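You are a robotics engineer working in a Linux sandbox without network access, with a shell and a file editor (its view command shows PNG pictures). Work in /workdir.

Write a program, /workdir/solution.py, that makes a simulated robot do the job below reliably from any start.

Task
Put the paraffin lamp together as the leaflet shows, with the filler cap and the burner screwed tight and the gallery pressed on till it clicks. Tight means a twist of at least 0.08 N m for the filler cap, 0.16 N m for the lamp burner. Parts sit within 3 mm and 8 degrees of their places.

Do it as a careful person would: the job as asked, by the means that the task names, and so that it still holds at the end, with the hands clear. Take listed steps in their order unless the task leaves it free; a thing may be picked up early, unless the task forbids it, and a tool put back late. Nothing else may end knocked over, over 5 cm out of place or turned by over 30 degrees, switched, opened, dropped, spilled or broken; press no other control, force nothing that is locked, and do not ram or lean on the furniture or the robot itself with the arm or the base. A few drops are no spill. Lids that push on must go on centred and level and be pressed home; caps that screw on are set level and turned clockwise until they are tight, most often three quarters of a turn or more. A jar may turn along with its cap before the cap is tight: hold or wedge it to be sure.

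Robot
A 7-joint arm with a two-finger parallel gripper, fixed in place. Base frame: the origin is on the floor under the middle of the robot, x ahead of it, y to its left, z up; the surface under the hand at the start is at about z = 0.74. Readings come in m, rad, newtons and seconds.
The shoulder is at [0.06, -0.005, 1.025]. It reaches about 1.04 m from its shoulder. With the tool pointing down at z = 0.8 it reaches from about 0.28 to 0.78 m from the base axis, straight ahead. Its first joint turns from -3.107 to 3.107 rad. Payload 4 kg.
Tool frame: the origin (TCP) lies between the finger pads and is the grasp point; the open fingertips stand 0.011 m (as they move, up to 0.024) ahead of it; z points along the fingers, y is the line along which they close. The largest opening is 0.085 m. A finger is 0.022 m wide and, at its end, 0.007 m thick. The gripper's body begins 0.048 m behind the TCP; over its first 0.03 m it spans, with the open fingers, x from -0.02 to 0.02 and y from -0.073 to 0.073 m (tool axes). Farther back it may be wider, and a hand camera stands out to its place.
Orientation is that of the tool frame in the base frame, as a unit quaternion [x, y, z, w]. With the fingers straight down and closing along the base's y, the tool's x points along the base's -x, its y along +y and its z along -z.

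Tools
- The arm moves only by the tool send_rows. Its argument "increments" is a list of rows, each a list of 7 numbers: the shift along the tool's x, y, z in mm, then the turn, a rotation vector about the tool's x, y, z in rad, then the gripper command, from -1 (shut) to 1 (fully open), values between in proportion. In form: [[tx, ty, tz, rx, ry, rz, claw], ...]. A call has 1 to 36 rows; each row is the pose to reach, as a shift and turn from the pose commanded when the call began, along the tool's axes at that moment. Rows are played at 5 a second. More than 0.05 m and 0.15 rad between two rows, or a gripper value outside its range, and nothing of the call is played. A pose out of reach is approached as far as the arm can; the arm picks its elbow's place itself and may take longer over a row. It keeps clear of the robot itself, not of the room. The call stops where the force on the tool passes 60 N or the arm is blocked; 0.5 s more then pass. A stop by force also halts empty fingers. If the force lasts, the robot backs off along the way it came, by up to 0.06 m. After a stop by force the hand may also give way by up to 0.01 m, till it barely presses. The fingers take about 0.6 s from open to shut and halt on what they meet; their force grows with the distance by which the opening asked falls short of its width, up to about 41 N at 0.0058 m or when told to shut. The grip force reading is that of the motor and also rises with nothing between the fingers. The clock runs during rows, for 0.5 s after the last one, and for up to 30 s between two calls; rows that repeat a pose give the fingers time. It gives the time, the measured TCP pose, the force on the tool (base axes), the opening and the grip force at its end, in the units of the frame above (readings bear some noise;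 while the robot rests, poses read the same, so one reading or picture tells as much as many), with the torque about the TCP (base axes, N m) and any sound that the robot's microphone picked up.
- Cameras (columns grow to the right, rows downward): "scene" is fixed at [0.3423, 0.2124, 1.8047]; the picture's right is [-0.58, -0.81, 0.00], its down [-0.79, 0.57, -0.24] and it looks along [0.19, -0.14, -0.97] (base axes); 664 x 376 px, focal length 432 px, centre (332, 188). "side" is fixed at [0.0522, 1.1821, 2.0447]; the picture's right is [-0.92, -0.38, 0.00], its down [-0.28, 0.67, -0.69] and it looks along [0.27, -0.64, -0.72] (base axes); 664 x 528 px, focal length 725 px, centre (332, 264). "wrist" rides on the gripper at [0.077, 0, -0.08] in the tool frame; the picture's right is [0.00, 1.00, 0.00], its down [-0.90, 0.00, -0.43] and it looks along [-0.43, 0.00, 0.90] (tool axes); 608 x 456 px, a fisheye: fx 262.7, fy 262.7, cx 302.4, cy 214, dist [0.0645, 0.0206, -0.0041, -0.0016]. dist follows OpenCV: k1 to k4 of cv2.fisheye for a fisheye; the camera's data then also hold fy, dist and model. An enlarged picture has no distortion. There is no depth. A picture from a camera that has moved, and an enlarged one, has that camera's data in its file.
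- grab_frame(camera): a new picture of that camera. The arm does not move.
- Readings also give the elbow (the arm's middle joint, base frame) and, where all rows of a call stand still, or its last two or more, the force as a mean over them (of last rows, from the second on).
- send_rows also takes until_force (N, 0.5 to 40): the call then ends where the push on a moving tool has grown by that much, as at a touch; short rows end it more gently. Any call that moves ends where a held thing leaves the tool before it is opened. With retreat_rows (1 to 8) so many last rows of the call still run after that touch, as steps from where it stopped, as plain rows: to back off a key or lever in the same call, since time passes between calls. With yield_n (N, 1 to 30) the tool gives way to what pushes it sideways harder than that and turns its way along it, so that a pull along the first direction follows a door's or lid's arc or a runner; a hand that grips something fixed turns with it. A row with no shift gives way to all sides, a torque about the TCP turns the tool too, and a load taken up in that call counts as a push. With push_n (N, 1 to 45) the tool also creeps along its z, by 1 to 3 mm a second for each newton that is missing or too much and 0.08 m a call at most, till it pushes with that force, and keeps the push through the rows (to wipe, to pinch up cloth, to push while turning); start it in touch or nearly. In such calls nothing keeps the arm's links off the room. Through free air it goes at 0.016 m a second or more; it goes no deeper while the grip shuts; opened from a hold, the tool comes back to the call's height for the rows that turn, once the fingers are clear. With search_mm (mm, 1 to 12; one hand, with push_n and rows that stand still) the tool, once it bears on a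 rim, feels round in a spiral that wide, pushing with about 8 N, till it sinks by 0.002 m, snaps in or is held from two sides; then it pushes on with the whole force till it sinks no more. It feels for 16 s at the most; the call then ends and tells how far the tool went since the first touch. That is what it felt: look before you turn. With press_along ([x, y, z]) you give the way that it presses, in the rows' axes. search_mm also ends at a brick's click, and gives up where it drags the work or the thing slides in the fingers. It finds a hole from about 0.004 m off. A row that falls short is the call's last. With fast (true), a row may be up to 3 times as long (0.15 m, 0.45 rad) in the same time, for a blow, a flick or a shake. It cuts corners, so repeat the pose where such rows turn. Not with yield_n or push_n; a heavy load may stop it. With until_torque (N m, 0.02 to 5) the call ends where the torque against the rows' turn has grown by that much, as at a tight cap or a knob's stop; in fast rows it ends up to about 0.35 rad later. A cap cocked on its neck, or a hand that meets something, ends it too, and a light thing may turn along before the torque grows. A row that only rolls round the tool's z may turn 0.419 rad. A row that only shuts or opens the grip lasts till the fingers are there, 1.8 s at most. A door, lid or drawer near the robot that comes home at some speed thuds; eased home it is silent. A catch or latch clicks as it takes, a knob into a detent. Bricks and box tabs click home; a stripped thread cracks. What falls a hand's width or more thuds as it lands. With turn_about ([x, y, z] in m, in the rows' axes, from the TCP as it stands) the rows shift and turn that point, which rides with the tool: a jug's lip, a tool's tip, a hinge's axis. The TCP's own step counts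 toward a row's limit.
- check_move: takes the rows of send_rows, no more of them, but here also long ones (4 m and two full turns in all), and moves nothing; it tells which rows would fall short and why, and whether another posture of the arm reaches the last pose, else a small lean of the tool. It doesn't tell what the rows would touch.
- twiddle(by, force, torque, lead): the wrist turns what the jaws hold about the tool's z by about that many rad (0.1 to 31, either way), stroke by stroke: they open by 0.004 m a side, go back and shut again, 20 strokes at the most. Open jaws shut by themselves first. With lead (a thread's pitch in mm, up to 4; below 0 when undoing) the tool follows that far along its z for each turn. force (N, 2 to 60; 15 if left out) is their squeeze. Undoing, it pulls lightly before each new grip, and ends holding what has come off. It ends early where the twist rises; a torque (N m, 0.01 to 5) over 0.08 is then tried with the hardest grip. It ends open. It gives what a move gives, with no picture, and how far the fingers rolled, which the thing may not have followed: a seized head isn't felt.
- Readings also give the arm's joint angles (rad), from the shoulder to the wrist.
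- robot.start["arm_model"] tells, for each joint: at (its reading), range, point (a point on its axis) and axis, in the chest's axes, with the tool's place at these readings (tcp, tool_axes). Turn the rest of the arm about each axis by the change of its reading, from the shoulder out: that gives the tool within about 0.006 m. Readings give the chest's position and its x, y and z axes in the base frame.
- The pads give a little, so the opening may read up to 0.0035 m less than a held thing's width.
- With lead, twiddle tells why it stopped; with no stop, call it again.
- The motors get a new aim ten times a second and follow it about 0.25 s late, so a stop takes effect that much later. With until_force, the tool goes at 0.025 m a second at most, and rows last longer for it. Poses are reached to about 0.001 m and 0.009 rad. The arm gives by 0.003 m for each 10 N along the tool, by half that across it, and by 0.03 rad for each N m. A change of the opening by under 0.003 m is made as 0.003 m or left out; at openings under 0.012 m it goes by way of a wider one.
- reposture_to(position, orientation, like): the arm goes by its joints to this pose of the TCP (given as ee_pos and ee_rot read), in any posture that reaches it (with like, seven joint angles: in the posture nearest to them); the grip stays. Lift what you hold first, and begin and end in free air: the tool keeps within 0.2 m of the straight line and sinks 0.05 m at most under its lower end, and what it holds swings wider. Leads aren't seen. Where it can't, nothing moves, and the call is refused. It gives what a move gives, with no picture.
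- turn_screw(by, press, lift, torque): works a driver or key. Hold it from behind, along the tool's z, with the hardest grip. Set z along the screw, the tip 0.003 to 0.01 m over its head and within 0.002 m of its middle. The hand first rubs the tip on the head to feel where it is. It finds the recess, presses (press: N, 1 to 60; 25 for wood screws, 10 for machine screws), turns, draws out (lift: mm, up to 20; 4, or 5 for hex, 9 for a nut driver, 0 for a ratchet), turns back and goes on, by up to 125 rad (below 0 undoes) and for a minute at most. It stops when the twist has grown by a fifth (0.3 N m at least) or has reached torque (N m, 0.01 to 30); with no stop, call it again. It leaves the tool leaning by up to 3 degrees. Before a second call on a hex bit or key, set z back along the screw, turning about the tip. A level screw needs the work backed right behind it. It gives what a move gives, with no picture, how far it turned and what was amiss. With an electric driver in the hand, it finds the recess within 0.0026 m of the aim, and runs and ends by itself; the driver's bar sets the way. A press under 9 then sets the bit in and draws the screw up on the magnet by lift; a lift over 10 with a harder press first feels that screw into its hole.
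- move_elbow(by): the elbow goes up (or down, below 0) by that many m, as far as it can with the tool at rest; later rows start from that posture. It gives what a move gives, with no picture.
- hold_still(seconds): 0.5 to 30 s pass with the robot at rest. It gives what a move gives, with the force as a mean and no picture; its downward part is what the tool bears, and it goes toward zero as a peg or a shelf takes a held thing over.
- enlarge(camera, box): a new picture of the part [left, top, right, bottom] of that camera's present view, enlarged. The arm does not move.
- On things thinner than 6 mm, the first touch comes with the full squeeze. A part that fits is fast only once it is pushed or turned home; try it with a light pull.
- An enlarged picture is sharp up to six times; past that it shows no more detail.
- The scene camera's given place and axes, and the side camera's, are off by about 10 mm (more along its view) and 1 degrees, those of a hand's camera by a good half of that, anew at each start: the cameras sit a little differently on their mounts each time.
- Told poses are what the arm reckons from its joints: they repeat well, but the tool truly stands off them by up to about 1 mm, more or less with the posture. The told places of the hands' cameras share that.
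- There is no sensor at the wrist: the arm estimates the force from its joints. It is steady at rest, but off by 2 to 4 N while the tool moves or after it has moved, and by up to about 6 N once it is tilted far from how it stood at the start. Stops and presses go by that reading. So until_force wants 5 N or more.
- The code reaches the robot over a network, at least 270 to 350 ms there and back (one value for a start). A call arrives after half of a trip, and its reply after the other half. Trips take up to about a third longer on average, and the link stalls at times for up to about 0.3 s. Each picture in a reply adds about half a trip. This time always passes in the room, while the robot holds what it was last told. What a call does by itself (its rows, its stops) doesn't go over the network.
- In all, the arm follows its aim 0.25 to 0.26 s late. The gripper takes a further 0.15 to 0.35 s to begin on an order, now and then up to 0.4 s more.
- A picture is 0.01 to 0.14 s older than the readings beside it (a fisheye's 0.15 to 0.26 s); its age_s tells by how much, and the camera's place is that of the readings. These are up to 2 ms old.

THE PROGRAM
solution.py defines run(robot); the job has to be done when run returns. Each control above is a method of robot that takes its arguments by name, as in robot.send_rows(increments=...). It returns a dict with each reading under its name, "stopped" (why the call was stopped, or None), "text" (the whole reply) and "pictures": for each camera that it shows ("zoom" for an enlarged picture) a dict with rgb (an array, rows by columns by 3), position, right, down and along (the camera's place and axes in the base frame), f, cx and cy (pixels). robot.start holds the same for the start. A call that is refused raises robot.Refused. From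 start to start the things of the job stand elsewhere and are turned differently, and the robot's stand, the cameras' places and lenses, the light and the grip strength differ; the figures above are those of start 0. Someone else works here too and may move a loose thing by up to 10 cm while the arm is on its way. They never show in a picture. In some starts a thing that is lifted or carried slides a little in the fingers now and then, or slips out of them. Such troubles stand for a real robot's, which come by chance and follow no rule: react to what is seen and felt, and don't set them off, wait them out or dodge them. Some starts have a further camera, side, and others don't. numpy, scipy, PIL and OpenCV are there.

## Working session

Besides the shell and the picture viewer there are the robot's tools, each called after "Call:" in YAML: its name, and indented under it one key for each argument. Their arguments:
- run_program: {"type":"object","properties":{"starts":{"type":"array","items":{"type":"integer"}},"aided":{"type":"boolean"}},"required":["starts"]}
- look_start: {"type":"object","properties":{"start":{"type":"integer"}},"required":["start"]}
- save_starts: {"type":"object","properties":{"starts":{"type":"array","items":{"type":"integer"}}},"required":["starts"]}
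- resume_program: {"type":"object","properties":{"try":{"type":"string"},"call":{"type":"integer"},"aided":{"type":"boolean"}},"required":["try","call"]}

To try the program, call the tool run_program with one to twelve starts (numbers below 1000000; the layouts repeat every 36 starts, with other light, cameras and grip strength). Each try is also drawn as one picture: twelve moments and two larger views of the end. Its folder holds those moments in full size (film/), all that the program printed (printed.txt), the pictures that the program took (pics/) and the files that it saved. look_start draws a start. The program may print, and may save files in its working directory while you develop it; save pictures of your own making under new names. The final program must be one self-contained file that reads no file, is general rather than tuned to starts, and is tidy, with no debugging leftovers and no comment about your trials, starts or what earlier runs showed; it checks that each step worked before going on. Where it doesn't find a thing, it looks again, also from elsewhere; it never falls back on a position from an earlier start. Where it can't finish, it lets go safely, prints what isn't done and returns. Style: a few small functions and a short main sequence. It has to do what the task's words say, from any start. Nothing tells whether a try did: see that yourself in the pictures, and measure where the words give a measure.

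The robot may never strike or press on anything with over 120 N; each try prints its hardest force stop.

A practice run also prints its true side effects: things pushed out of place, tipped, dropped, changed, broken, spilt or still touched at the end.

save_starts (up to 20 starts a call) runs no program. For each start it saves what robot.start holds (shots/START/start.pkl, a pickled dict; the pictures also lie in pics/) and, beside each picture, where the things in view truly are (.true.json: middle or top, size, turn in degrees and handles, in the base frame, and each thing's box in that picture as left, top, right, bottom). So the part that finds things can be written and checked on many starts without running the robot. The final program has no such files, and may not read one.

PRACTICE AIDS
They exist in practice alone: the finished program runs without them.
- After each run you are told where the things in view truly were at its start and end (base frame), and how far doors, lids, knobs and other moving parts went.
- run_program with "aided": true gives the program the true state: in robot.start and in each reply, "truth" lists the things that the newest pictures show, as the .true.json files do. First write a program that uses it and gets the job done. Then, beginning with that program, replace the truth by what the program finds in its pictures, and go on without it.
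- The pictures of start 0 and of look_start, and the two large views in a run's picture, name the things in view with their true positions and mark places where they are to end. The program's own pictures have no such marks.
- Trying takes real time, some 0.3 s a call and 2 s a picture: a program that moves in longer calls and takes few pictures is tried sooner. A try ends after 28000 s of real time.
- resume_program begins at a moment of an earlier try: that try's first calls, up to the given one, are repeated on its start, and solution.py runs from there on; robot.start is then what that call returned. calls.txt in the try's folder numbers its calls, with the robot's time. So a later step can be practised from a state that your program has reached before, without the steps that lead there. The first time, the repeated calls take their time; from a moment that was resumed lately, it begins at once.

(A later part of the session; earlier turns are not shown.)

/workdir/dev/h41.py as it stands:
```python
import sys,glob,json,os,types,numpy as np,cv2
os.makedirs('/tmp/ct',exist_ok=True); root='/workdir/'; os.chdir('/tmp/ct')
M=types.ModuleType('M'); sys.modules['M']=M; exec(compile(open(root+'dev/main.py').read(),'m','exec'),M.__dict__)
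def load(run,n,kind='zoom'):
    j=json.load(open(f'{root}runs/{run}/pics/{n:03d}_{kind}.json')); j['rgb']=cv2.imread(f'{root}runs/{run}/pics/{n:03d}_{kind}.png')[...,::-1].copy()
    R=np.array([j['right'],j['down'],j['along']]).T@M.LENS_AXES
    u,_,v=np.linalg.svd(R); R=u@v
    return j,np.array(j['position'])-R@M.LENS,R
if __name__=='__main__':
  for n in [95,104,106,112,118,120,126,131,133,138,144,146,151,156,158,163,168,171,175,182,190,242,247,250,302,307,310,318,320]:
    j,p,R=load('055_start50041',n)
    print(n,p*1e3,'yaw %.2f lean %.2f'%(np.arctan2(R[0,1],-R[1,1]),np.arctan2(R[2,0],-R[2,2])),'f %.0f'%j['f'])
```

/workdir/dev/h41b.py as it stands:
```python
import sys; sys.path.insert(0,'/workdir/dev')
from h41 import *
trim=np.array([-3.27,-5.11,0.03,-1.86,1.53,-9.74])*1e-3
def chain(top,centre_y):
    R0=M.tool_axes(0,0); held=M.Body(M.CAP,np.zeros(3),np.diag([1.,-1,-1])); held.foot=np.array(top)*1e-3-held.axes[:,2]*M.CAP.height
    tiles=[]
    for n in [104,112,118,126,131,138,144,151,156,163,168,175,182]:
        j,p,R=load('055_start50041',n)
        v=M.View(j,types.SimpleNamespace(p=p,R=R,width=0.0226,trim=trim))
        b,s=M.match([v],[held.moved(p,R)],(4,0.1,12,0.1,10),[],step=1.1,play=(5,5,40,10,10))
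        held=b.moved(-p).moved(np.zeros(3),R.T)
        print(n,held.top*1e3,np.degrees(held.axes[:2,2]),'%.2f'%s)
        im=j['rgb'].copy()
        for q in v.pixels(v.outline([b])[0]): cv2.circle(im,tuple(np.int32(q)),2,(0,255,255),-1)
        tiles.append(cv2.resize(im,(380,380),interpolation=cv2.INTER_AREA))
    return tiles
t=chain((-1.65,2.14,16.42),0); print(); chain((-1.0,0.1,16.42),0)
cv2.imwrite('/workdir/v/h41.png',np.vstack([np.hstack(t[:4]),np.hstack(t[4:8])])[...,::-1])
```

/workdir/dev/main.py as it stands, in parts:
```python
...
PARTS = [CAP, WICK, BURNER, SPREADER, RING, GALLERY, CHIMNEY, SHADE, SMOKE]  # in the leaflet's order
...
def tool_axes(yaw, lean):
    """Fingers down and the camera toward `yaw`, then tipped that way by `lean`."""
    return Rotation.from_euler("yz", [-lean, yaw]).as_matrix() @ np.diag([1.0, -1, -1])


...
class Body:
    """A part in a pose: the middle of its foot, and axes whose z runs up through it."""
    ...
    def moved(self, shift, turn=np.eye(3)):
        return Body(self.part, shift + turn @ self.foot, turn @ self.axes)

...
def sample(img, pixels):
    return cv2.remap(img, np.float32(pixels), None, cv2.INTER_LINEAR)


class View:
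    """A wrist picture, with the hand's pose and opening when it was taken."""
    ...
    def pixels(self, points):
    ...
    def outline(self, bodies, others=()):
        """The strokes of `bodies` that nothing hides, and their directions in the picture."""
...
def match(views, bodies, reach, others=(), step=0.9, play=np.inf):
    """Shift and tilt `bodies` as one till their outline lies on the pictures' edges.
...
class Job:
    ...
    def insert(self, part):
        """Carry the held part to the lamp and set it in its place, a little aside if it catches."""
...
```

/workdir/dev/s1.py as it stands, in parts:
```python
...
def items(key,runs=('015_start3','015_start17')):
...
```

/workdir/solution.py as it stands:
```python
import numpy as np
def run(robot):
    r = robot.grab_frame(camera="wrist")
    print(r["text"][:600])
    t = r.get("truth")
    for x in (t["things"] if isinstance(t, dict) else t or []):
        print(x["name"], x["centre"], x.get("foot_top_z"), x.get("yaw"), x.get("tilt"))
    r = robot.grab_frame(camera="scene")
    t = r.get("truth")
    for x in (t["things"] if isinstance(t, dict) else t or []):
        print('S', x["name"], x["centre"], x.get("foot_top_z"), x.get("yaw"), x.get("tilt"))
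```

View /workdir/v/m.png

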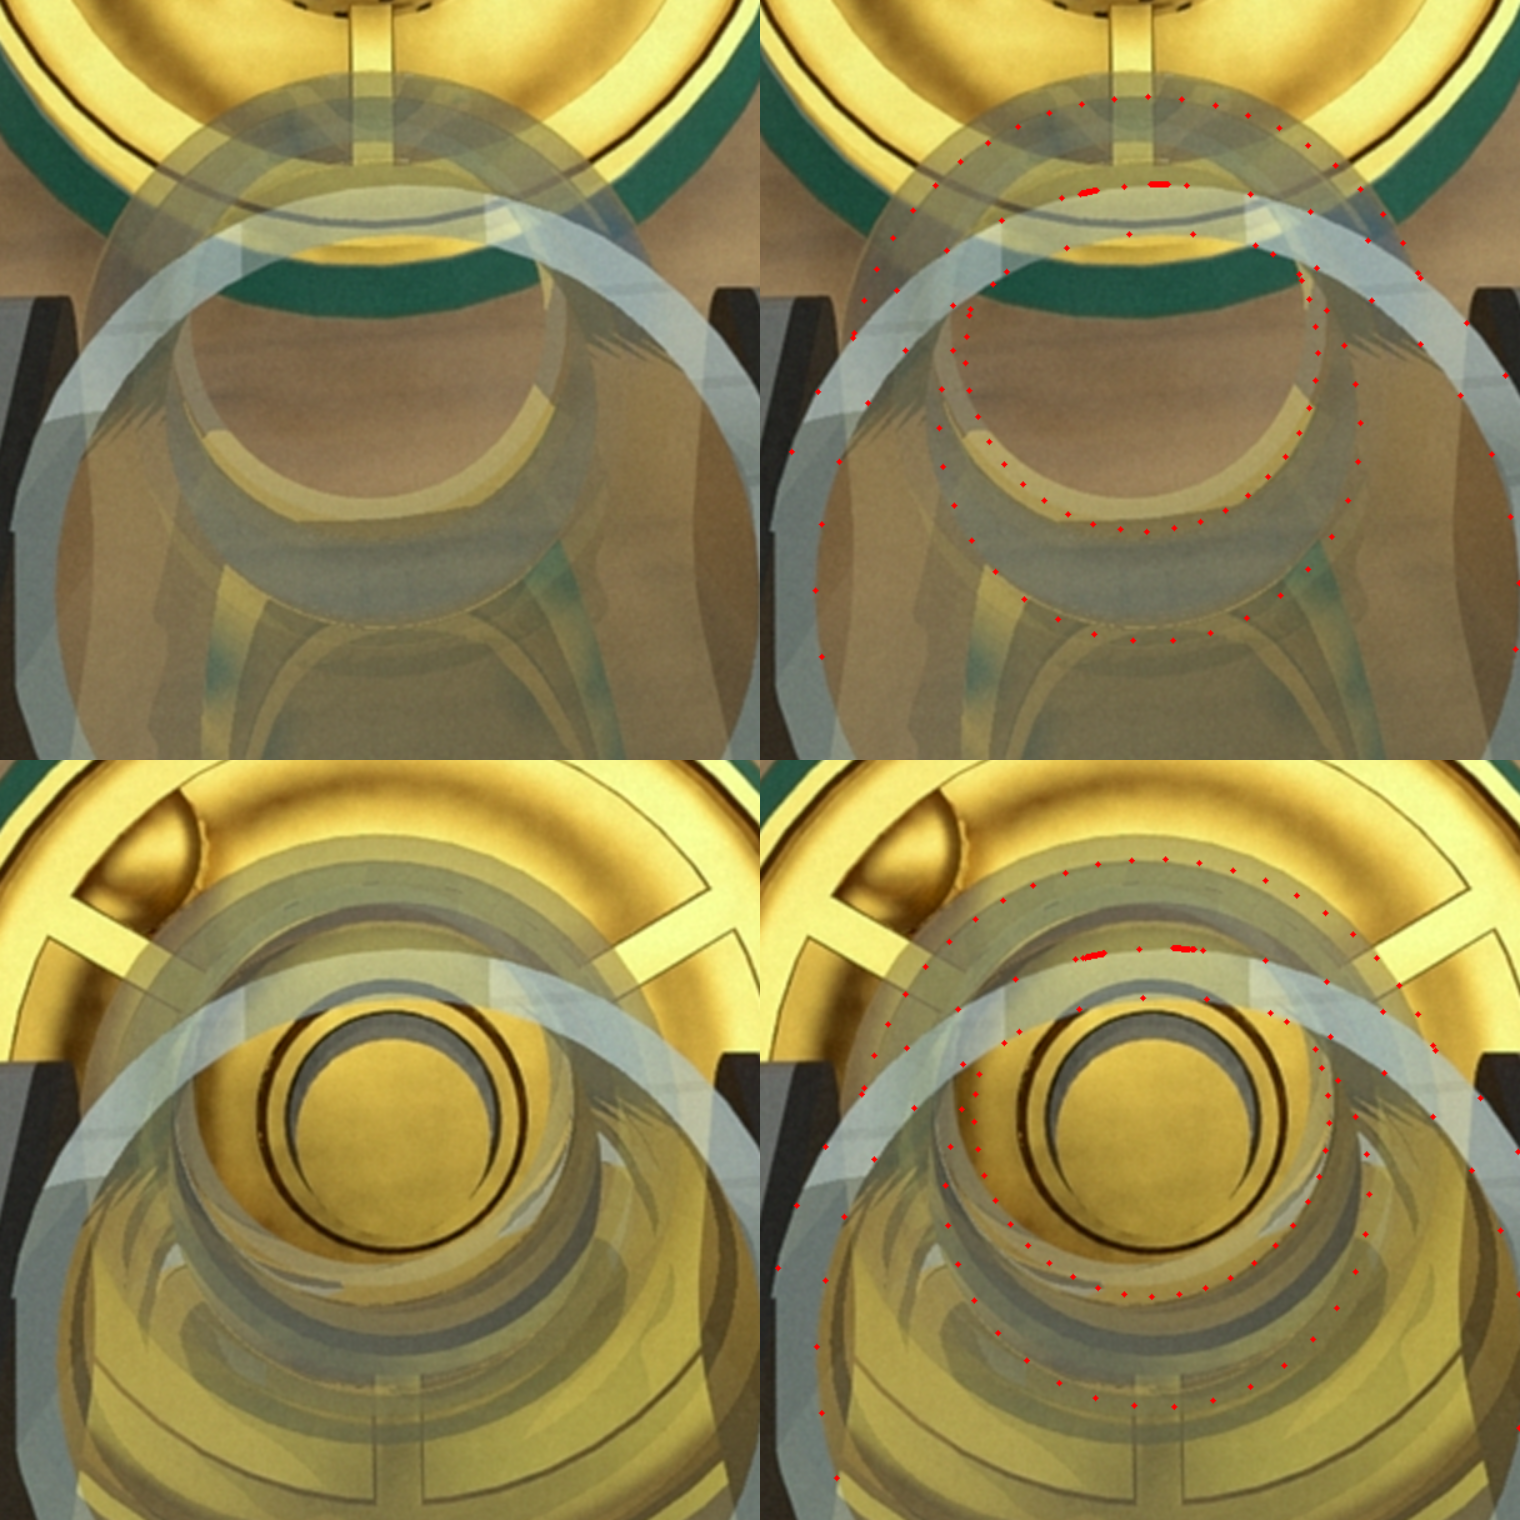

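```bash
cd /workdir && cp dev/final11.py solution.py; ls runs/*/*check_hold_glass*.pkl | wc -l; ls runs/*/*check_hold_glass*.pkl | cut -d/ -f2 | cut -c1-3 | uniq -c; ls runs/*/*check_hold_glass*.png | wc -l; ls dev; nproc; python3 - <<'EOF'
import pickle,glob
f=sorted(glob.glob('/workdir/runs/059_start50039/*check_hold_glass*.pkl'))[0]
d=pickle.load(open(f,'rb')); print({k:(v if k!='truth' else '...') for k,v in d.items()})
t=d['truth']; print([x for x in (t['things'] if isinstance(t,dict) else t) if 'chimney' in x['name']])
EOF
```

```text
191
      6 025
     19 026
     10 027
     20 028
     16 029
     24 030
     16 038
     16 039
      4 041
     16 042
     14 043
      9 045
      9 047
      2 050
      2 052
      2 056
      6 059
191
base0.py
cal0.py
cal1.py
cal2.py
cal3.py
calres.pkl
calres.py
caltest.py
cov.py
det1.py
e1.py
e2.py
e3.py
e4.py
ends.py
exp_press.py
exp_tw.py
extra.py
faults.py
final10.py
final11.py
final7.py
final8.py
final9.py
fing.py
h39.py
h41.py
h41b.py
kin.py
l3.py
lib.py
lowers.py
m2.npy
main.py
main1.py
main10.py
main11.py
main2.py
main3.py
main4.py
main5.py
main6.py
main7.py
main8.py
main9.py
margins.py
mont.py
neck.py
obs.pkl
off.py
offs.py
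probe.py
prof.py
prof2.py
rolls.py
rz.py
s1.py
s2.py
s3.py
scores.py
shp.py
slides.py
solution_prev.py
spk.py
strip_pics.py
sumlog.py
t1.py
t2.py
t3.py
t4.py
t5.py
t6.py
tray.py
tray2.py
trims.pkl
twist.py
vis0.py
vis1.py
x1.py
x2.py
2
{'pic': {'position': array([ 0.6481, -0.0372,  1.1329]), 'right': array([-0.0578, -0.9983, -0.0013]), 'down': array([-0.9969,  0.0578, -0.0548]), 'along': array([ 0.0548, -0.0019, -0.9985]), 'f': 816.5, 'cx': 272.8, 'cy': 42.7, 'age_s': 0.18}, 'p': array([ 0.6201, -0.0345,  1.0255]), 'R': array([[ 8.76513160e-01, -5.76756864e-02,  4.77910238e-01],
       [-5.07652355e-02, -9.98335337e-01, -2.73760171e-02],
       [ 4.78693609e-01, -2.65786573e-04, -8.77981980e-01]]), 'trim': array([-0.00485546, -0.00280133,  0.00905626,  0.00229544,  0.00334767,
       -0.01341616]), 'truth': '...', 'w': 0.0355, 'yaw': np.float64(-0.06014826362404404), 'lean': np.float64(0.5024121667358197), 'bodies': [('glass chimney', array([ 0.62593331, -0.03445426,  0.89990418]), array([[ 9.98404143e-01,  5.63787920e-02,  3.25567541e-03],
       [-5.63793316e-02,  9.98409418e-01,  7.41233459e-05],
       [-3.24631801e-03, -2.57557859e-04,  9.99994698e-01]]))]}
[{'name': 'glass chimney', 'centre': [0.627, -0.034, 0.965], 'size': [0.051, 0.051, 0.13], 'yaw': 170.0, 'tilt': 0, 'foot_top_z': [0.899, 1.03]}, {'name': 'chimney gallery', 'centre': [0.692, -0.038, 0.867], 'size': [0.052, 0.052, 0.02], 'yaw': -149.0, 'tilt': 0, 'foot_top_z': [0.857, 0.877]}]
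```

```bash
cd /workdir && cat > dev/glass.py <<'EOF'
import sys,glob,pickle; sys.path.insert(0,'/workdir/dev')
from h41 import *
from scipy.spatial.transform import Rotation as Ro
np.set_printoptions(precision=2,suppress=True,linewidth=200)
import copy
variant=sys.argv[1]
P=copy.deepcopy(M.CHIMNEY)
if variant!='opaque': P.section=P.section*0
if len(sys.argv)>2: P.profile=np.array(eval(sys.argv[2]),float)
rng=np.random.default_rng(0)
fs=[]
for run in sorted(glob.glob('/workdir/runs/0[2-5]*')):
    if os.path.basename(run)<'029': continue
    fs+=sorted(glob.glob(run+'/*check_hold_glass*.pkl'))[:2]
rows=[]
for f in fs:
    d=pickle.load(open(f,'rb')); pic=dict(d['pic']); pic['rgb']=cv2.imread(f[:-3]+'png')[...,::-1].copy()
    v=M.View(pic,types.SimpleNamespace(p=d['p'],R=d['R'],width=d['w'],trim=d['trim']))
    _,foot,axes=d['bodies'][0]; b0=M.Body(P,foot,axes)
    res=[]
    for a in (0,-3,-1.5,1.5,3):
        T=Ro.from_rotvec(axes[:,1]*np.radians(a)).as_matrix(); piv=b0.top-axes[:,2]*0.015
        b=b0.moved(piv-T@piv,T)
        b,s=M.match([v],[b],(4,0.1,30,0.1,10),[],step=1.1,play=(5,5,40,10,10))
        res.append((b,s))
    feet=np.array([b.foot for b,s in res])*1e3
    spread=np.linalg.norm(feet-feet[0],axis=1).max()
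    t=d['truth']; e=np.full(3,np.nan)
    if t:
        t=[x for x in (t['things'] if isinstance(t,dict) else t) if x['name']=='glass chimney']
        if t: e=((res[0][0].foot+res[0][0].top)/2-t[0]['centre'])*1e3
    rows.append([spread,res[0][1],*e,np.linalg.norm(feet[0]-foot*1e3)])
r=np.array(rows); print(variant,len(r),'spread>1.5:',(r[:,0]>1.5).sum(),'spread pct',np.percentile(r[:,0],[50,90,100]),'score',np.percentile(r[:,1],[0,10,50]),'err mean',np.nanmean(r[:,2:5],0),'sd',np.nanstd(r[:,2:5],0),'moved',np.percentile(r[:,5],[50,90,100]))
EOF
(time python3 dev/glass.py opaque) 2>&1 & (python3 dev/glass.py clear); wait
```

```text
clear 132 spread>1.5: 104 spread pct [ 4.93  7.35 39.46] score [0.01 0.49 0.59] err mean [-0.05  5.97  4.3 ] sd [29.67 68.3  25.13] moved [ 0.55  1.31 31.15]
opaque 132 spread>1.5: 97 spread pct [ 2.57  6.58 12.15] score [0.09 0.66 0.78] err mean [-0.22  5.98  4.21] sd [29.77 68.33 24.57] moved [ 0.61  1.56 32.15]

real	3m13.492s
user	2m55.934s
sys	0m16.379s
```

```bash
cd /workdir && cat > dev/glass2.py <<'EOF'
import sys,glob,pickle; sys.path.insert(0,'/workdir/dev')
from h41 import *
from scipy.spatial.transform import Rotation as Ro
np.set_printoptions(precision=2,suppress=True,linewidth=200)
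import copy
import matplotlib; matplotlib.use('Agg'); import matplotlib.pyplot as plt
P=M.CHIMNEY; C=copy.deepcopy(P); C.section=C.section*0
fs=[]
for run in sorted(glob.glob('/workdir/runs/0[2-5]*')):
    if os.path.basename(run)<'038': continue
    fs+=sorted(glob.glob(run+'/*check_hold_glass*.pkl'))[:1]
fs=fs[::4][:12]
fig,ax=plt.subplots(3,4,figsize=(16,10))
for f,a_ in zip(fs,ax.ravel()):
    d=pickle.load(open(f,'rb')); pic=dict(d['pic']); pic['rgb']=cv2.imread(f[:-3]+'png')[...,::-1].copy()
    v=M.View(pic,types.SimpleNamespace(p=d['p'],R=d['R'],width=d['w'],trim=d['trim']))
    _,foot,axes=d['bodies'][0]; b0,s=M.match([v],[M.Body(P,foot,axes)],(4,0.1,30,0.1,10),[],step=1.1,play=(5,5,40,10,10))
    A=np.arange(-5,5.01,0.1)
    for part in (P,C):
        pts,ways=v.outline([M.Body(part,b0.foot,b0.axes)]); sc=[]
        for a in A:
            T=Ro.from_rotvec(b0.axes[:,1]*np.radians(a)).as_matrix(); q=(pts-b0.top)@T.T+b0.top
            sc.append((M.sample(v.edges,v.pixels(q[None]))*ways).sum(2).mean())
        a_.plot(A,sc)
    a_.set_title(f.split('/')[3]+' lean %.2f'%d['lean']); a_.grid()
plt.tight_layout(); plt.savefig('/workdir/v/m.png',dpi=90)
EOF
python3 dev/glass2.py
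```

```text
Traceback (most recent call last):
  File "/workdir/dev/glass2.py", line 6, in <module>
    import matplotlib; matplotlib.use('Agg'); import matplotlib.pyplot as plt
    ^^^^^^^^^^^^^^^^^
ModuleNotFoundError: No module named 'matplotlib'
```

View /workdir/v/m.png

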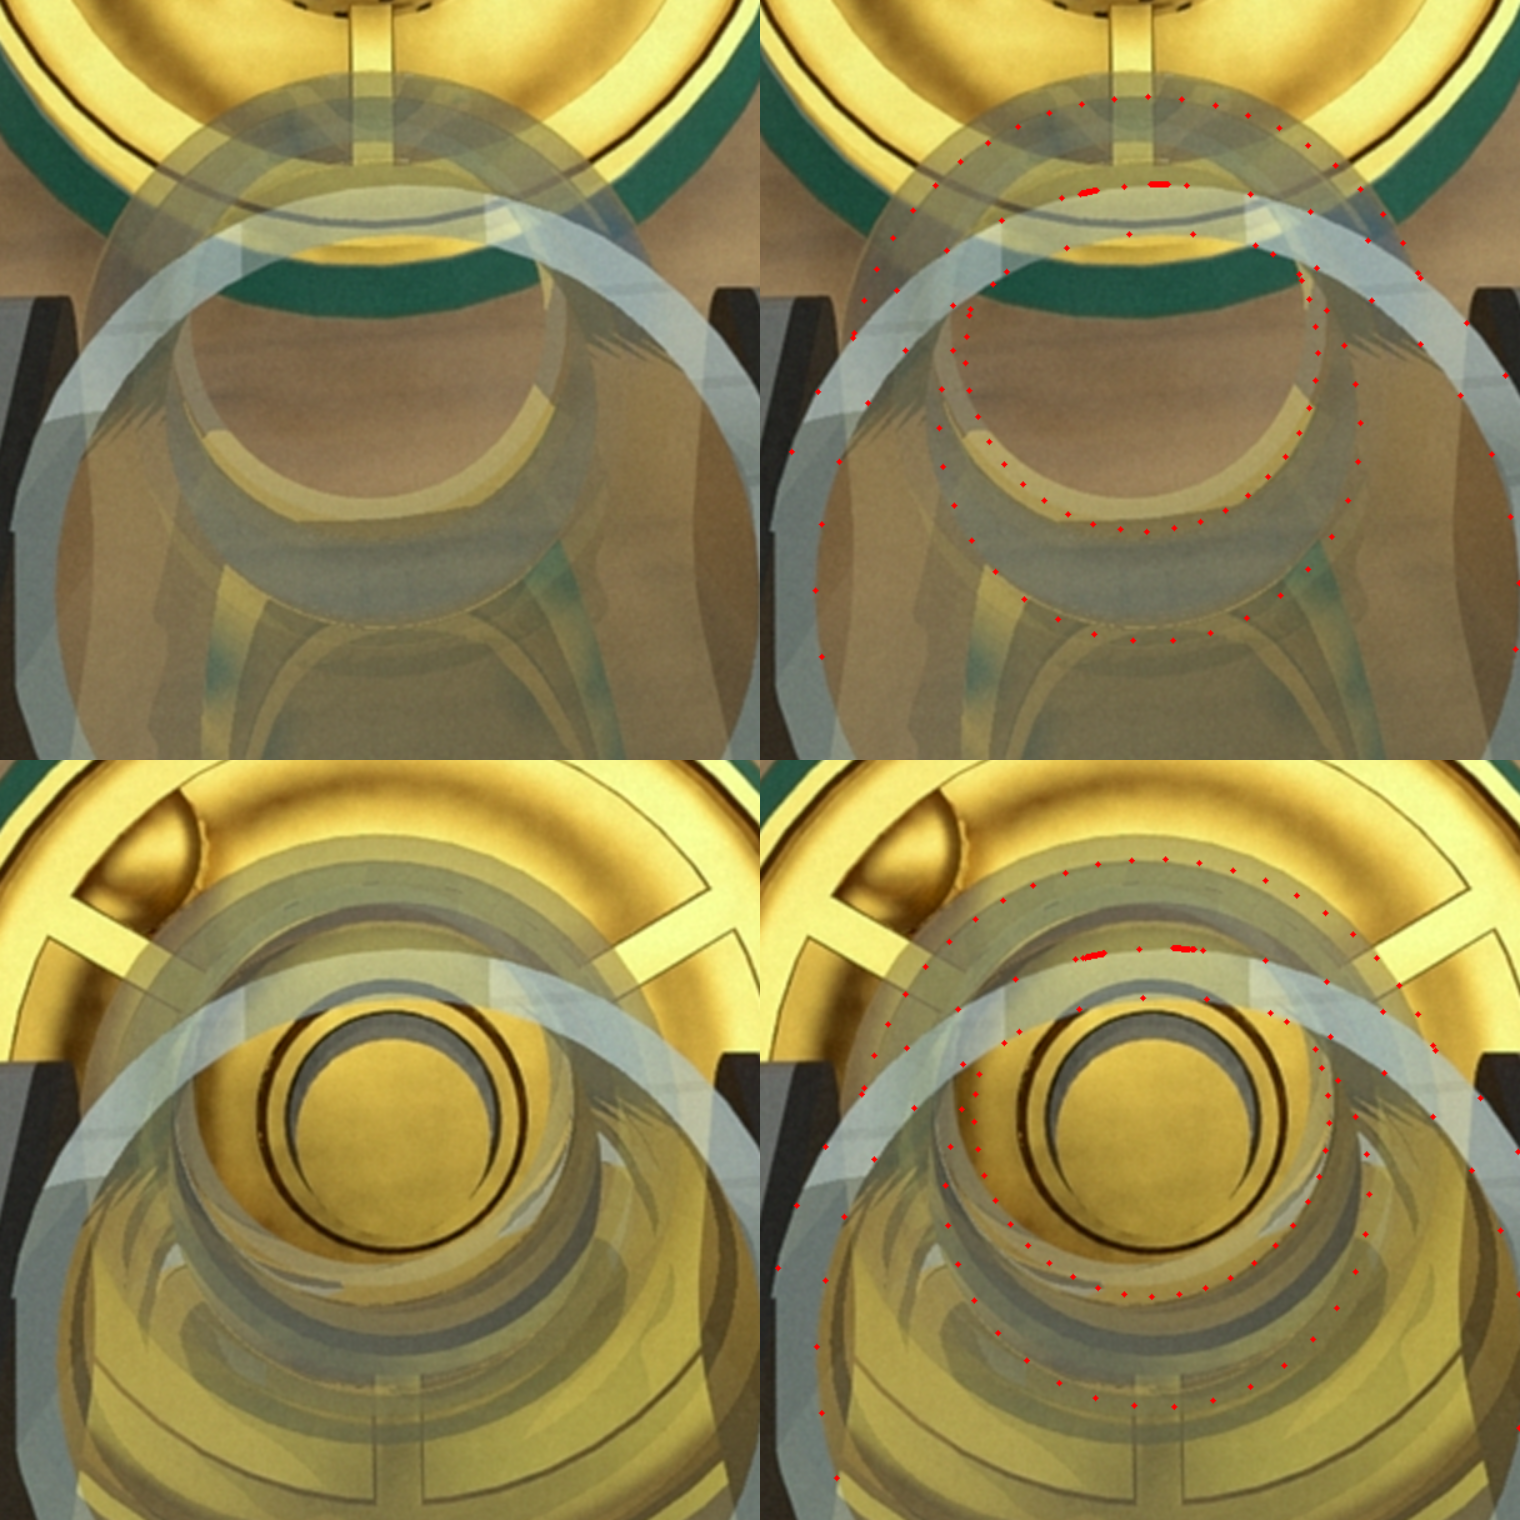

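```bash
cd /workdir && cat > dev/glass2.py <<'EOF'
import sys,glob,pickle; sys.path.insert(0,'/workdir/dev')
from h41 import *
from scipy.spatial.transform import Rotation as Ro
np.set_printoptions(precision=2,suppress=True,linewidth=200)
import copy
P=M.CHIMNEY; C=copy.deepcopy(P); C.section=C.section*0
fs=[]
for run in sorted(glob.glob('/workdir/runs/0[2-5]*')):
    if os.path.basename(run)<'038': continue
    fs+=sorted(glob.glob(run+'/*check_hold_glass*.pkl'))[:1]
fs=fs[::3][:12]; tiles=[]
for f in fs:
    d=pickle.load(open(f,'rb')); pic=dict(d['pic']); pic['rgb']=cv2.imread(f[:-3]+'png')[...,::-1].copy()
    v=M.View(pic,types.SimpleNamespace(p=d['p'],R=d['R'],width=d['w'],trim=d['trim']))
    _,foot,axes=d['bodies'][0]; b0,s=M.match([v],[M.Body(P,foot,axes)],(4,0.1,30,0.1,10),[],step=1.1,play=(5,5,40,10,10))
    A=np.arange(-5,5.01,0.1); T_=np.full((250,400,3),255,np.uint8)
    for x in range(0,400,40): cv2.line(T_,(x,0),(x,250),(220,220,220),1+2*(x==200))
    for part,col in ((P,(0,0,255)),(C,(255,0,0))):
        pts,ways=v.outline([M.Body(part,b0.foot,b0.axes)]); sc=[]
        for a in A:
            T=Ro.from_rotvec(b0.axes[:,1]*np.radians(a)).as_matrix(); q=(pts-b0.top)@T.T+b0.top
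            sc.append((M.sample(v.edges,v.pixels(q[None]))*ways).sum(2).mean())
        sc=np.array(sc); cv2.polylines(T_,[np.int32(np.c_[200+A*40,245-220*sc/sc.max()])],False,col,2)
    cv2.putText(T_,f.split('/')[3]+' lean %.2f'%d['lean'],(4,16),0,0.5,(0,0,0),1); tiles.append(cv2.copyMakeBorder(T_,1,1,1,1,0))
cv2.imwrite('/workdir/v/m2.png',np.vstack([np.hstack(tiles[i:i+4]) for i in range(0,12,4)]))
EOF
python3 dev/glass2.py
```

```text
(no output)
```

View /workdir/v/m2.png

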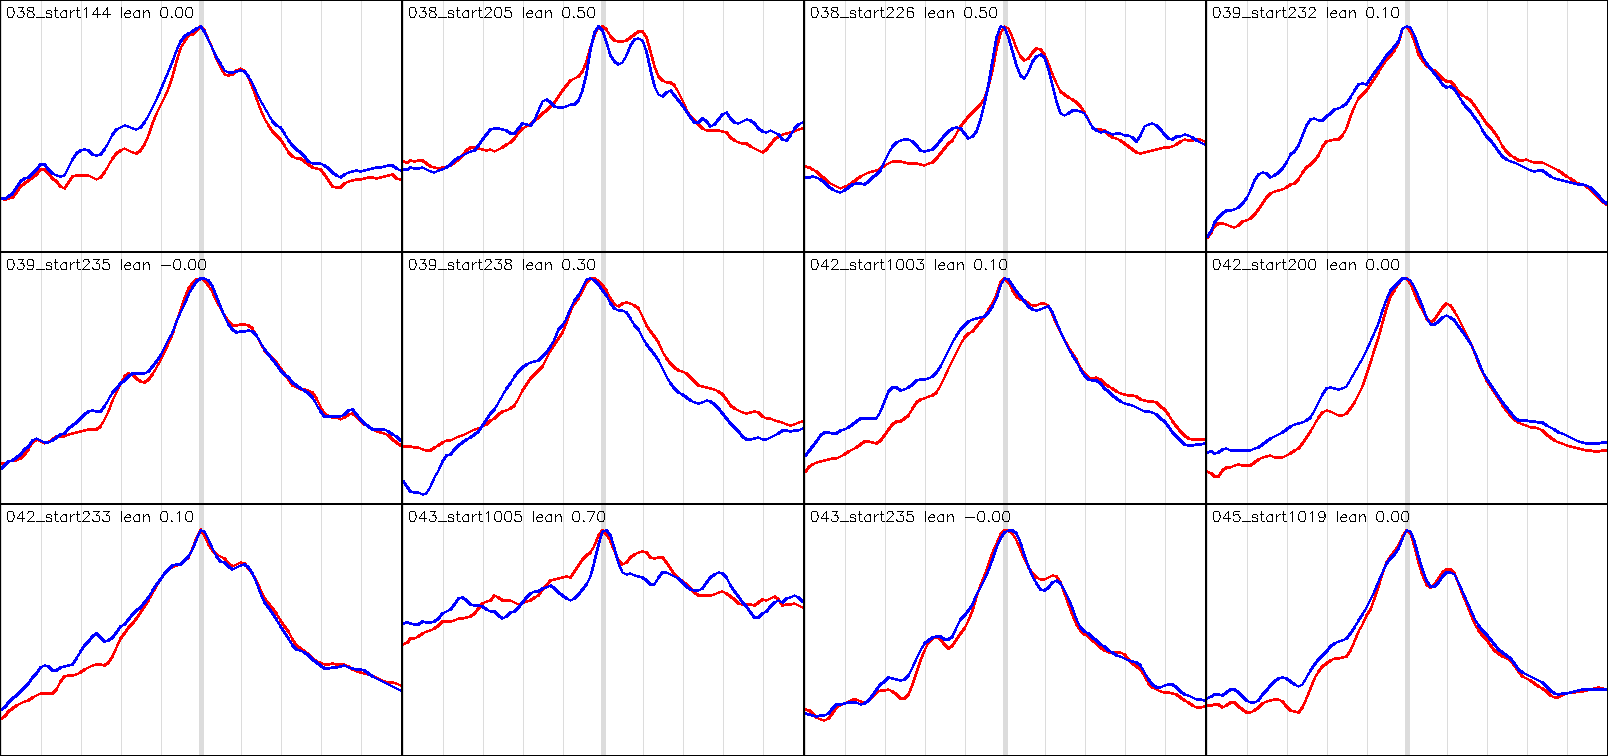

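```bash
cd /workdir && cat > dev/h39b.py <<'EOF'
import sys; sys.path.insert(0,'/workdir/dev')
from h41 import *
np.set_printoptions(precision=2,suppress=True,linewidth=200)
trim=np.array([-4.86,-2.8,9.06,2.3,3.35,-13.42])*1e-3
run='054_start50039'
def view(n,w):
    j,p,R=load(run,n); return M.View(j,types.SimpleNamespace(p=p,R=R,width=w,trim=trim))
v=view(384,0.05)
b,s=M.match([v],[M.Body(M.CHIMNEY,np.array([0.804,0.305,0.74]))],(4,4,0,0,0))
yaw=np.arctan2(v.R[0,1],-v.R[1,1])
held0=M.Body(M.CHIMNEY,b.foot-v.p,M.tool_axes(yaw,0)*[1,-1,-1]).moved(np.zeros(3),v.R.T)
lamp=np.array([0.6913,-0.0388,0.7398])
built=[M.Body(M.FOUNT,lamp)]+[M.Body(p,lamp+M.UP*p.seat) for p in M.PARTS[1:6]]
for mode in ('plain','centred','fine'):
  held=held0 if mode=='plain' else held0.moved(-held0.top*[0,1,0])
  print(mode)
  for n in [390,396,401,407,411,417,421,428,432,438,442,448]:
    v=view(n,0.0345)
    b,s=M.match([v],[held.moved(v.p,v.R)],(4,0.1,30,0.1,10),built,step=1.1,play=(5,5,40,10,10))
    if mode=='fine': b,s=M.match([v],[b],(0.1,0.1,0.1,2,2),built,step=0.5,play=(5,5,40,10,10))
    held=b.moved(-v.p).moved(np.zeros(3),v.R.T)
    print(n,'top',held.top*1e3,'foot',held.foot*1e3,'%.2f'%s,'world foot',(b.foot-lamp)*1e3, 'centre',(b.foot+b.top)*500)
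EOF
python3 dev/h39b.py
```

```text
plain
390 top [ 7.91 -0.24  0.07] foot [-54.8    0.08 113.94] 0.81 world foot [-65.57   1.41 159.33] centre [625.74 -36.9  964.13]
396 top [ 7.84 -0.24  0.14] foot [-54.81  -0.09 114.05] 0.89 world foot [  2.34  -0.57 136.27] centre [692.4  -39.14 941.06]
401 top [ 7.76 -0.29  0.27] foot [-56.68   0.73 113.17] 0.75 world foot [-65.28   4.28 159.21] centre [625.87 -33.93 964.01]
407 top [ 7.81 -0.29  0.36] foot [-57.61   2.04 112.68] 0.82 world foot [  1.08  -1.64 136.19] centre [691.9  -39.31 940.98]
411 top [ 7.75 -0.23  0.41] foot [-58.15   1.21 112.47] 0.69 world foot [-66.17   2.93 159.27] centre [625.12 -35.21 964.07]
417 top [ 7.69 -0.22  0.51] foot [-58.59   1.05 112.33] 0.82 world foot [  0.84  -0.79 135.98] centre [692.05 -39.01 940.78]
421 top [ 7.68 -0.24  0.57] foot [-59.05   1.36 112.13] 0.68 world foot [-65.57   2.7  158.64] centre [625.25 -35.35 963.43]
428 top [ 7.79 -0.2   0.58] foot [-59.06   1.43 112.06] 0.82 world foot [ -1.26  -0.83 135.48] centre [689.59 -38.86 940.27]
432 top [ 7.74 -0.18  0.62] foot [-59.07   1.43 112.12] 0.74 world foot [-66.23   3.13 158.32] centre [624.96 -34.58 963.11]
438 top [ 7.97 -0.2   0.55] foot [-58.88   1.74 112.03] 0.82 world foot [  0.42  -0.49 136.48] centre [691.21 -38.21 941.27]
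442 top [ 7.93 -0.19  0.56] foot [-58.95   1.59 112.02] 0.73 world foot [-67.14   2.6  158.37] centre [624.49 -35.21 963.17]
448 top [ 8.01 -0.19  0.51] foot [-59.09   1.94 111.83] 0.79 world foot [ -1.67  -3.55 135.99] centre [689.79 -41.03 940.78]
centred
390 top [ 7.78 -0.21  0.24] foot [-54.98   0.13 114.09] 0.73 world foot [-65.66   1.36 159.12] centre [625.68 -36.93 963.92]
396 top [ 7.82 -0.24  0.16] foot [-54.82  -0.09 114.07] 0.89 world foot [  2.33  -0.57 136.25] centre [692.39 -39.14 941.04]
401 top [ 7.82 -0.31  0.24] foot [-56.68   0.68 113.1 ] 0.76 world foot [-65.3    4.34 159.27] centre [625.88 -33.88 964.07]
407 top [ 7.78 -0.28  0.39] foot [-57.67   2.04 112.69] 0.82 world foot [  1.04  -1.64 136.15] centre [691.87 -39.31 940.94]
411 top [ 7.73 -0.25  0.44] foot [-58.19   1.87 112.47] 0.67 world foot [-66.24   2.27 159.24] centre [625.08 -35.53 964.04]
417 top [ 7.75 -0.24  0.48] foot [-58.76   1.02 112.17] 0.82 world foot [  0.61  -0.75 136.03] centre [691.96 -38.97 940.83]
421 top [ 7.68 -0.24  0.56] foot [-59.18   1.47 112.03] 0.69 world foot [-65.74   2.6  158.65] centre [625.16 -35.4  963.44]
428 top [ 7.8  -0.22  0.57] foot [-59.13   1.32 112.01] 0.83 world foot [ -1.33  -0.71 135.49] centre [689.55 -38.79 940.28]
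432 top [ 7.75 -0.17  0.62] foot [-59.18   1.47 112.06] 0.73 world foot [-66.37   3.1  158.32] centre [624.89 -34.6  963.11]
438 top [ 7.98 -0.2   0.54] foot [-59.03   1.39 111.93] 0.82 world foot [  0.26  -0.13 136.49] centre [691.13 -38.02 941.28]
442 top [ 7.97 -0.17  0.55] foot [-59.14   1.28 111.88] 0.70 world foot [-67.36   2.92 158.4 ] centre [624.4  -35.05 963.19]
448 top [ 8.03 -0.17  0.46] foot [-59.39   0.75 111.61] 0.80 world foot [ -1.97  -2.33 136.02] centre [689.64 -40.43 940.81]
fine
390 top [ 7.81 -0.23  0.2 ] foot [-54.98   0.09 114.03] 0.73 world foot [-65.69   1.41 159.17] centre [625.67 -36.9  963.97]
396 top [ 7.82 -0.26  0.15] foot [-54.81  -0.07 114.07] 0.90 world foot [  2.34  -0.58 136.25] centre [692.4  -39.14 941.04]
401 top [ 7.7  -0.28  0.41] foot [-57.74   1.5  112.73] 0.70 world foot [-66.46   3.59 159.07] centre [625.29 -34.28 963.86]
407 top [ 7.73 -0.25  0.49] foot [-58.75   1.   112.2 ] 0.83 world foot [ -0.07  -0.52 136.03] centre [691.32 -38.76 940.82]
411 top [ 7.71 -0.2   0.53] foot [-59.54   1.2  111.77] 0.66 world foot [-67.72   3.04 159.16] centre [624.36 -35.18 963.95]
417 top [ 7.52 -0.23  0.71] foot [-59.46   0.82 112.12] 0.79 world foot [ -0.    -0.51 135.71] centre [691.61 -38.86 940.51]
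421 top [ 7.63 -0.23  0.63] foot [-59.52   1.53 111.93] 0.69 world foot [-66.08   2.57 158.57] centre [624.99 -35.43 963.36]
428 top [ 7.78 -0.2   0.57] foot [-59.49   1.3  111.81] 0.81 world foot [ -1.74  -0.67 135.47] centre [689.34 -38.78 940.27]
432 top [ 7.7  -0.18  0.67] foot [-59.36   1.28 112.02] 0.73 world foot [-66.52   3.29 158.25] centre [624.81 -34.5  963.04]
438 top [ 7.91 -0.19  0.6 ] foot [-59.21   1.23 111.93] 0.82 world foot [  0.11   0.04 136.4 ] centre [691.04 -37.94 941.19]
442 top [ 7.95 -0.17  0.56] foot [-59.29   0.65 111.81] 0.73 world foot [-67.48   3.56 158.38] centre [624.33 -34.73 963.18]
448 top [ 8.11 -0.18  0.25] foot [-56.01  -0.3  113.34] 0.86 world foot [  1.88  -1.51 136.27] centre [691.54 -40.01 941.05]
```

```bash
cd /workdir && python3 dev/h41b.py; sed -n 140,152p runs/055_start50041/calls.txt; cat > dev/probe2.py <<'EOF'
import numpy as np
from scipy.spatial.transform import Rotation
def show(robot, tag):
    r = robot.grab_frame(camera="wrist")
    t = r.get("truth")
    print(tag, [(x["name"], x["centre"], x.get("yaw"), x.get("tilt")) for x in (t["things"] if isinstance(t, dict) else t or []) if x["name"] in ("filler cap", "green lamp fount")])
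def run(robot):
    r = robot.hold_still(seconds=0.5)
    print(r["ee_pos"], r["ee_rot"], r["ft_force"])
    show(robot, "start")
    for k in range(6):
        R = Rotation.from_quat(r["ee_rot"]).as_matrix()
        up = R.T @ [0, 0, 1.0]
        r = robot.send_rows(increments=[[*(up * d).tolist(), 0, 0, 0, -1] for d in (1, 2, 3, 4)])
        r = robot.hold_still(seconds=0.5)
        print(r["ee_pos"], r["ft_force"], r["stopped"])
        show(robot, k)
EOF
cp dev/probe2.py solution.py
```

```text
104 [-1.53  2.03 18.53] [-1.34 -0.03] 0.23
112 [-1.29  1.77 18.29] [-2.16 -2.54] 0.16
118 [-1.94  0.36 18.77] [-1.81 -1.64] 0.50
126 [-0.79  0.24 16.49] [-1.52 -1.41] 0.50
131 [-0.81  0.13 14.46] [ 1.44 -0.42] 0.69
138 [ 0.06  0.05 13.29] [ 0.58 -0.01] 0.77
144 [ 0.09  0.09 13.27] [0.51 0.38] 0.82
151 [ 0.11  0.19 13.16] [0.31 0.64] 0.72
156 [ 0.15  0.15 13.15] [0.52 0.64] 0.79
163 [ 0.15  0.16 13.14] [0.31 0.51] 0.68
168 [ 0.13  0.16 13.19] [0.44 0.29] 0.80
175 [ 0.05  0.14 12.8 ] [-3.7   0.24] 0.75
182 [ 0.23  0.28 13.82] [-2.31  0.37] 0.43

104 [-0.18  0.17 15.65] [-0.49  0.64] 0.80
112 [ 0.05  0.04 15.34] [-0.37 -0.48] 0.73
118 [ 0.08  0.07 15.35] [-0.25 -0.19] 0.81
126 [ 0.1   0.09 15.01] [-0.6  -0.03] 0.75
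131 [ 0.23  0.09 13.02] [0.52 0.51] 0.81
138 [ 0.25  0.17 13.01] [0.5  0.57] 0.76
144 [ 0.12  0.13 13.23] [0.58 0.41] 0.81
151 [ 0.16  0.17 13.12] [0.29 0.46] 0.72
156 [ 0.1   0.15 13.23] [0.54 0.57] 0.79
163 [ 0.12  0.16 13.2 ] [0.29 0.54] 0.68
168 [ 0.11  0.16 13.22] [0.48 0.42] 0.80
175 [ 0.09  0.14 12.76] [-3.71  0.15] 0.75
182 [ 0.13  0.28 13.97] [-2.06  0.43] 0.44
140 259.4 s hold_still
141 259.7 s enlarge
142 261.3 s hold_still
143 261.7 s enlarge
144 263.7 s send_rows
145 269.0 s send_rows
146 270.4 s hold_still
147 270.7 s enlarge
148 272.9 s send_rows
149 276.5 s send_rows
150 282.9 s send_rows
151 285.4 s send_rows
152 286.7 s hold_still
```

Call:
resume_program:
  try: "055_start50041"
  call: 147
  aided: true

```text
start 50041: the program ran to its end; ended at 294 s after 20 calls; force stops 0; side effects: lamp cap is still touched; picture: runs/062_start50041/film.png
truly, at the start (base frame, m): green lamp fount middle [0.619, -0.121, 0.804], turned -99.0 degrees; wick sleeve middle [0.52, 0.08, 0.771], turned -90.0 degrees; flame spreader middle [0.6, 0.075, 0.765], turned -90.0 degrees; shade ring middle [0.553, -0.305, 0.749], turned -93.0 degrees; glass chimney middle [0.526, -0.439, 0.809], turned -46.0 degrees; white lamp shade middle [0.664, -0.405, 0.787], turned -93.0 degrees; smoke cap middle [0.68, 0.08, 0.759], turned -90.0 degrees; filler cap middle [0.537, 0.23, 0.751], turned -122.0 degrees; lamp burner middle [0.6, 0.195, 0.769], turned -90.0 degrees; chimney gallery middle [0.68, 0.195, 0.754], turned 0.0 degrees; red lamp tray middle [0.609, -0.356, 0.745], turned -93.0 degrees
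truly, at the end (base frame, m): green lamp fount middle [0.619, -0.12, 0.804], turned -99.0 degrees; wick sleeve middle [0.52, 0.08, 0.771], turned -90.0 degrees; flame spreader middle [0.6, 0.075, 0.765], turned -90.0 degrees; shade ring middle [0.553, -0.305, 0.749], turned -93.0 degrees; glass chimney middle [0.526, -0.439, 0.809], turned -46.0 degrees; white lamp shade middle [0.664, -0.405, 0.787], turned -93.0 degrees; smoke cap middle [0.68, 0.08, 0.759], turned -90.0 degrees; filler cap middle [0.58, -0.147, 0.852], turned -161.0 degrees; lamp burner middle [0.6, 0.195, 0.769], turned -90.0 degrees; chimney gallery middle [0.68, 0.195, 0.754], turned 0.0 degrees; red lamp tray middle [0.609, -0.356, 0.745], turned -93.0 degrees; lamp leaflet middle [0.864, -0.108, 0.873], turned -87.0 degrees; blue lamp tray middle [0.6, 0.135, 0.752], turned -90.0 degrees
[0.5808, -0.1476, 0.8493] [0.999, -0.037, -0.024, 0.0] [0.0, -0.4, 0.3]
start [('green lamp fount', [0.619, -0.12, 0.804], -99.0, 0), ('filler cap', [0.58, -0.148, 0.828], -161.0, 0)]
[0.5807, -0.1479, 0.8533] [0.0, 2.0, 0.7] None
0 [('green lamp fount', [0.619, -0.12, 0.804], -99.0, 0), ('filler cap', [0.58, -0.148, 0.833], -161.0, 0)]
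[0.5805, -0.1475, 0.8577] [-0.2, -1.3, 0.7] None
1 [('green lamp fount', [0.619, -0.12, 0.804], -99.0, 0), ('filler cap', [0.58, -0.148, 0.837], -161.0, 0)]
[0.5807, -0.1474, 0.8613] [0.8, 0.4, -0.5] None
2 [('green lamp fount', [0.619, -0.12, 0.804], -99.0, 0), ('filler cap', [0.58, -0.148, 0.84], -161.0, 0)]
[0.5806, -0.1473, 0.8653] [1.4, 0.6, 0.2] None
3 [('green lamp fount', [0.619, -0.12, 0.804], -99.0, 0), ('filler cap', [0.58, -0.148, 0.844], -161.0, 0)]
[0.5803, -0.1472, 0.8695] [2.1, 0.8, -0.9] None
4 [('green lamp fount', [0.619, -0.12, 0.804], -99.0, 0), ('filler cap', [0.58, -0.148, 0.848], -161.0, 0)]
[0.58, -0.147, 0.8729] [1.0, 0.2, -0.7] None
5 [('green lamp fount', [0.619, -0.12, 0.804], -99.0, 0), ('filler cap', [0.58, -0.147, 0.852], -161.0, 0)]
```

```bash
cd /workdir && cat > dev/probe3.py <<'EOF'
import numpy as np
from scipy.spatial.transform import Rotation
STEPS = (32, 64)
def show(robot, tag):
    r = robot.grab_frame(camera="wrist")
    t = r.get("truth")
    print(tag, [(x["name"], x["centre"], x.get("yaw"), x.get("tilt")) for x in (t["things"] if isinstance(t, dict) else t or []) if x["name"] in ("filler cap", "green lamp fount")])
def run(robot):
    r = robot.start
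    up = Rotation.from_quat(r["ee_rot"]).as_matrix().T @ [0, 0, 1.0]
    r = robot.send_rows(increments=[[*(up * d).tolist(), 0, 0, 0, -1] for d in STEPS])
    r = robot.hold_still(seconds=0.5)
    print(r["ee_pos"], r["ft_force"], r["stopped"])
    show(robot, "end")
EOF
cp dev/probe3.py solution.py
```

```text
(no output)
```

Call:
resume_program:
  try: "055_start50041"
  call: 147
  aided: true

```text
start 50041: the program ran to its end; ended at 275 s after 3 calls; force stops 0; side effects: lamp cap is still touched; picture: runs/063_start50041/film.png
truly, at the start (base frame, m): green lamp fount middle [0.619, -0.121, 0.804], turned -99.0 degrees; wick sleeve middle [0.52, 0.08, 0.771], turned -90.0 degrees; flame spreader middle [0.6, 0.075, 0.765], turned -90.0 degrees; shade ring middle [0.553, -0.305, 0.749], turned -93.0 degrees; glass chimney middle [0.526, -0.439, 0.809], turned -46.0 degrees; white lamp shade middle [0.664, -0.405, 0.787], turned -93.0 degrees; smoke cap middle [0.68, 0.08, 0.759], turned -90.0 degrees; filler cap middle [0.537, 0.23, 0.751], turned -122.0 degrees; lamp burner middle [0.6, 0.195, 0.769], turned -90.0 degrees; chimney gallery middle [0.68, 0.195, 0.754], turned 0.0 degrees; red lamp tray middle [0.609, -0.356, 0.745], turned -93.0 degrees
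truly, at the end (base frame, m): green lamp fount middle [0.597, -0.122, 0.804], turned -107.0 degrees; wick sleeve middle [0.52, 0.08, 0.771], turned -90.0 degrees; flame spreader middle [0.6, 0.075, 0.765], turned -90.0 degrees; shade ring middle [0.553, -0.305, 0.749], turned -93.0 degrees; glass chimney middle [0.526, -0.439, 0.809], turned -46.0 degrees; white lamp shade middle [0.664, -0.405, 0.787], turned -93.0 degrees; smoke cap middle [0.68, 0.08, 0.759], turned -90.0 degrees; filler cap middle [0.579, -0.147, 0.891], turned -161.0 degrees; lamp burner middle [0.6, 0.195, 0.769], turned -90.0 degrees; chimney gallery middle [0.68, 0.195, 0.754], turned 0.0 degrees; red lamp tray middle [0.609, -0.356, 0.745], turned -93.0 degrees; lamp leaflet middle [0.864, -0.108, 0.873], turned -87.0 degrees; blue lamp tray middle [0.6, 0.135, 0.752], turned -90.0 degrees
[0.5804, -0.1471, 0.9129] [1.9, -0.6, 1.6] None
end [('green lamp fount', [0.597, -0.122, 0.804], -107.0, 0), ('filler cap', [0.579, -0.147, 0.891], -161.0, 12)]
```

```bash
cd /workdir && sed 's/^STEPS = .*/STEPS = (2.5, 5, 7.5, 10, 12.5, 15, 40, 64)/' dev/probe3.py > solution.py
```

```text
(no output)
```

Call:
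resume_program:
  try: "055_start50041"
  call: 147
  aided: true

```text
start 50041: the program ran to its end; ended at 275 s after 3 calls; force stops 0; side effects: lamp cap is still touched; picture: runs/064_start50041/film.png
truly, at the start (base frame, m): green lamp fount middle [0.619, -0.121, 0.804], turned -99.0 degrees; wick sleeve middle [0.52, 0.08, 0.771], turned -90.0 degrees; flame spreader middle [0.6, 0.075, 0.765], turned -90.0 degrees; shade ring middle [0.553, -0.305, 0.749], turned -93.0 degrees; glass chimney middle [0.526, -0.439, 0.809], turned -46.0 degrees; white lamp shade middle [0.664, -0.405, 0.787], turned -93.0 degrees; smoke cap middle [0.68, 0.08, 0.759], turned -90.0 degrees; filler cap middle [0.537, 0.23, 0.751], turned -122.0 degrees; lamp burner middle [0.6, 0.195, 0.769], turned -90.0 degrees; chimney gallery middle [0.68, 0.195, 0.754], turned 0.0 degrees; red lamp tray middle [0.609, -0.356, 0.745], turned -93.0 degrees
truly, at the end (base frame, m): green lamp fount middle [0.618, -0.12, 0.804], turned -100.0 degrees; wick sleeve middle [0.52, 0.08, 0.771], turned -90.0 degrees; flame spreader middle [0.6, 0.075, 0.765], turned -90.0 degrees; shade ring middle [0.553, -0.305, 0.749], turned -93.0 degrees; glass chimney middle [0.526, -0.439, 0.809], turned -46.0 degrees; white lamp shade middle [0.664, -0.405, 0.787], turned -93.0 degrees; smoke cap middle [0.68, 0.08, 0.759], turned -90.0 degrees; filler cap middle [0.58, -0.147, 0.892], turned -161.0 degrees; lamp burner middle [0.6, 0.195, 0.769], turned -90.0 degrees; chimney gallery middle [0.68, 0.195, 0.754], turned 0.0 degrees; red lamp tray middle [0.609, -0.356, 0.745], turned -93.0 degrees; lamp leaflet middle [0.864, -0.108, 0.873], turned -87.0 degrees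; blue lamp tray middle [0.6, 0.135, 0.752], turned -90.0 degrees
[0.5804, -0.1472, 0.913] [1.3, 0.5, -1.2] None
end [('green lamp fount', [0.618, -0.12, 0.804], -100.0, 0), ('filler cap', [0.58, -0.147, 0.892], -161.0, 0)]
```

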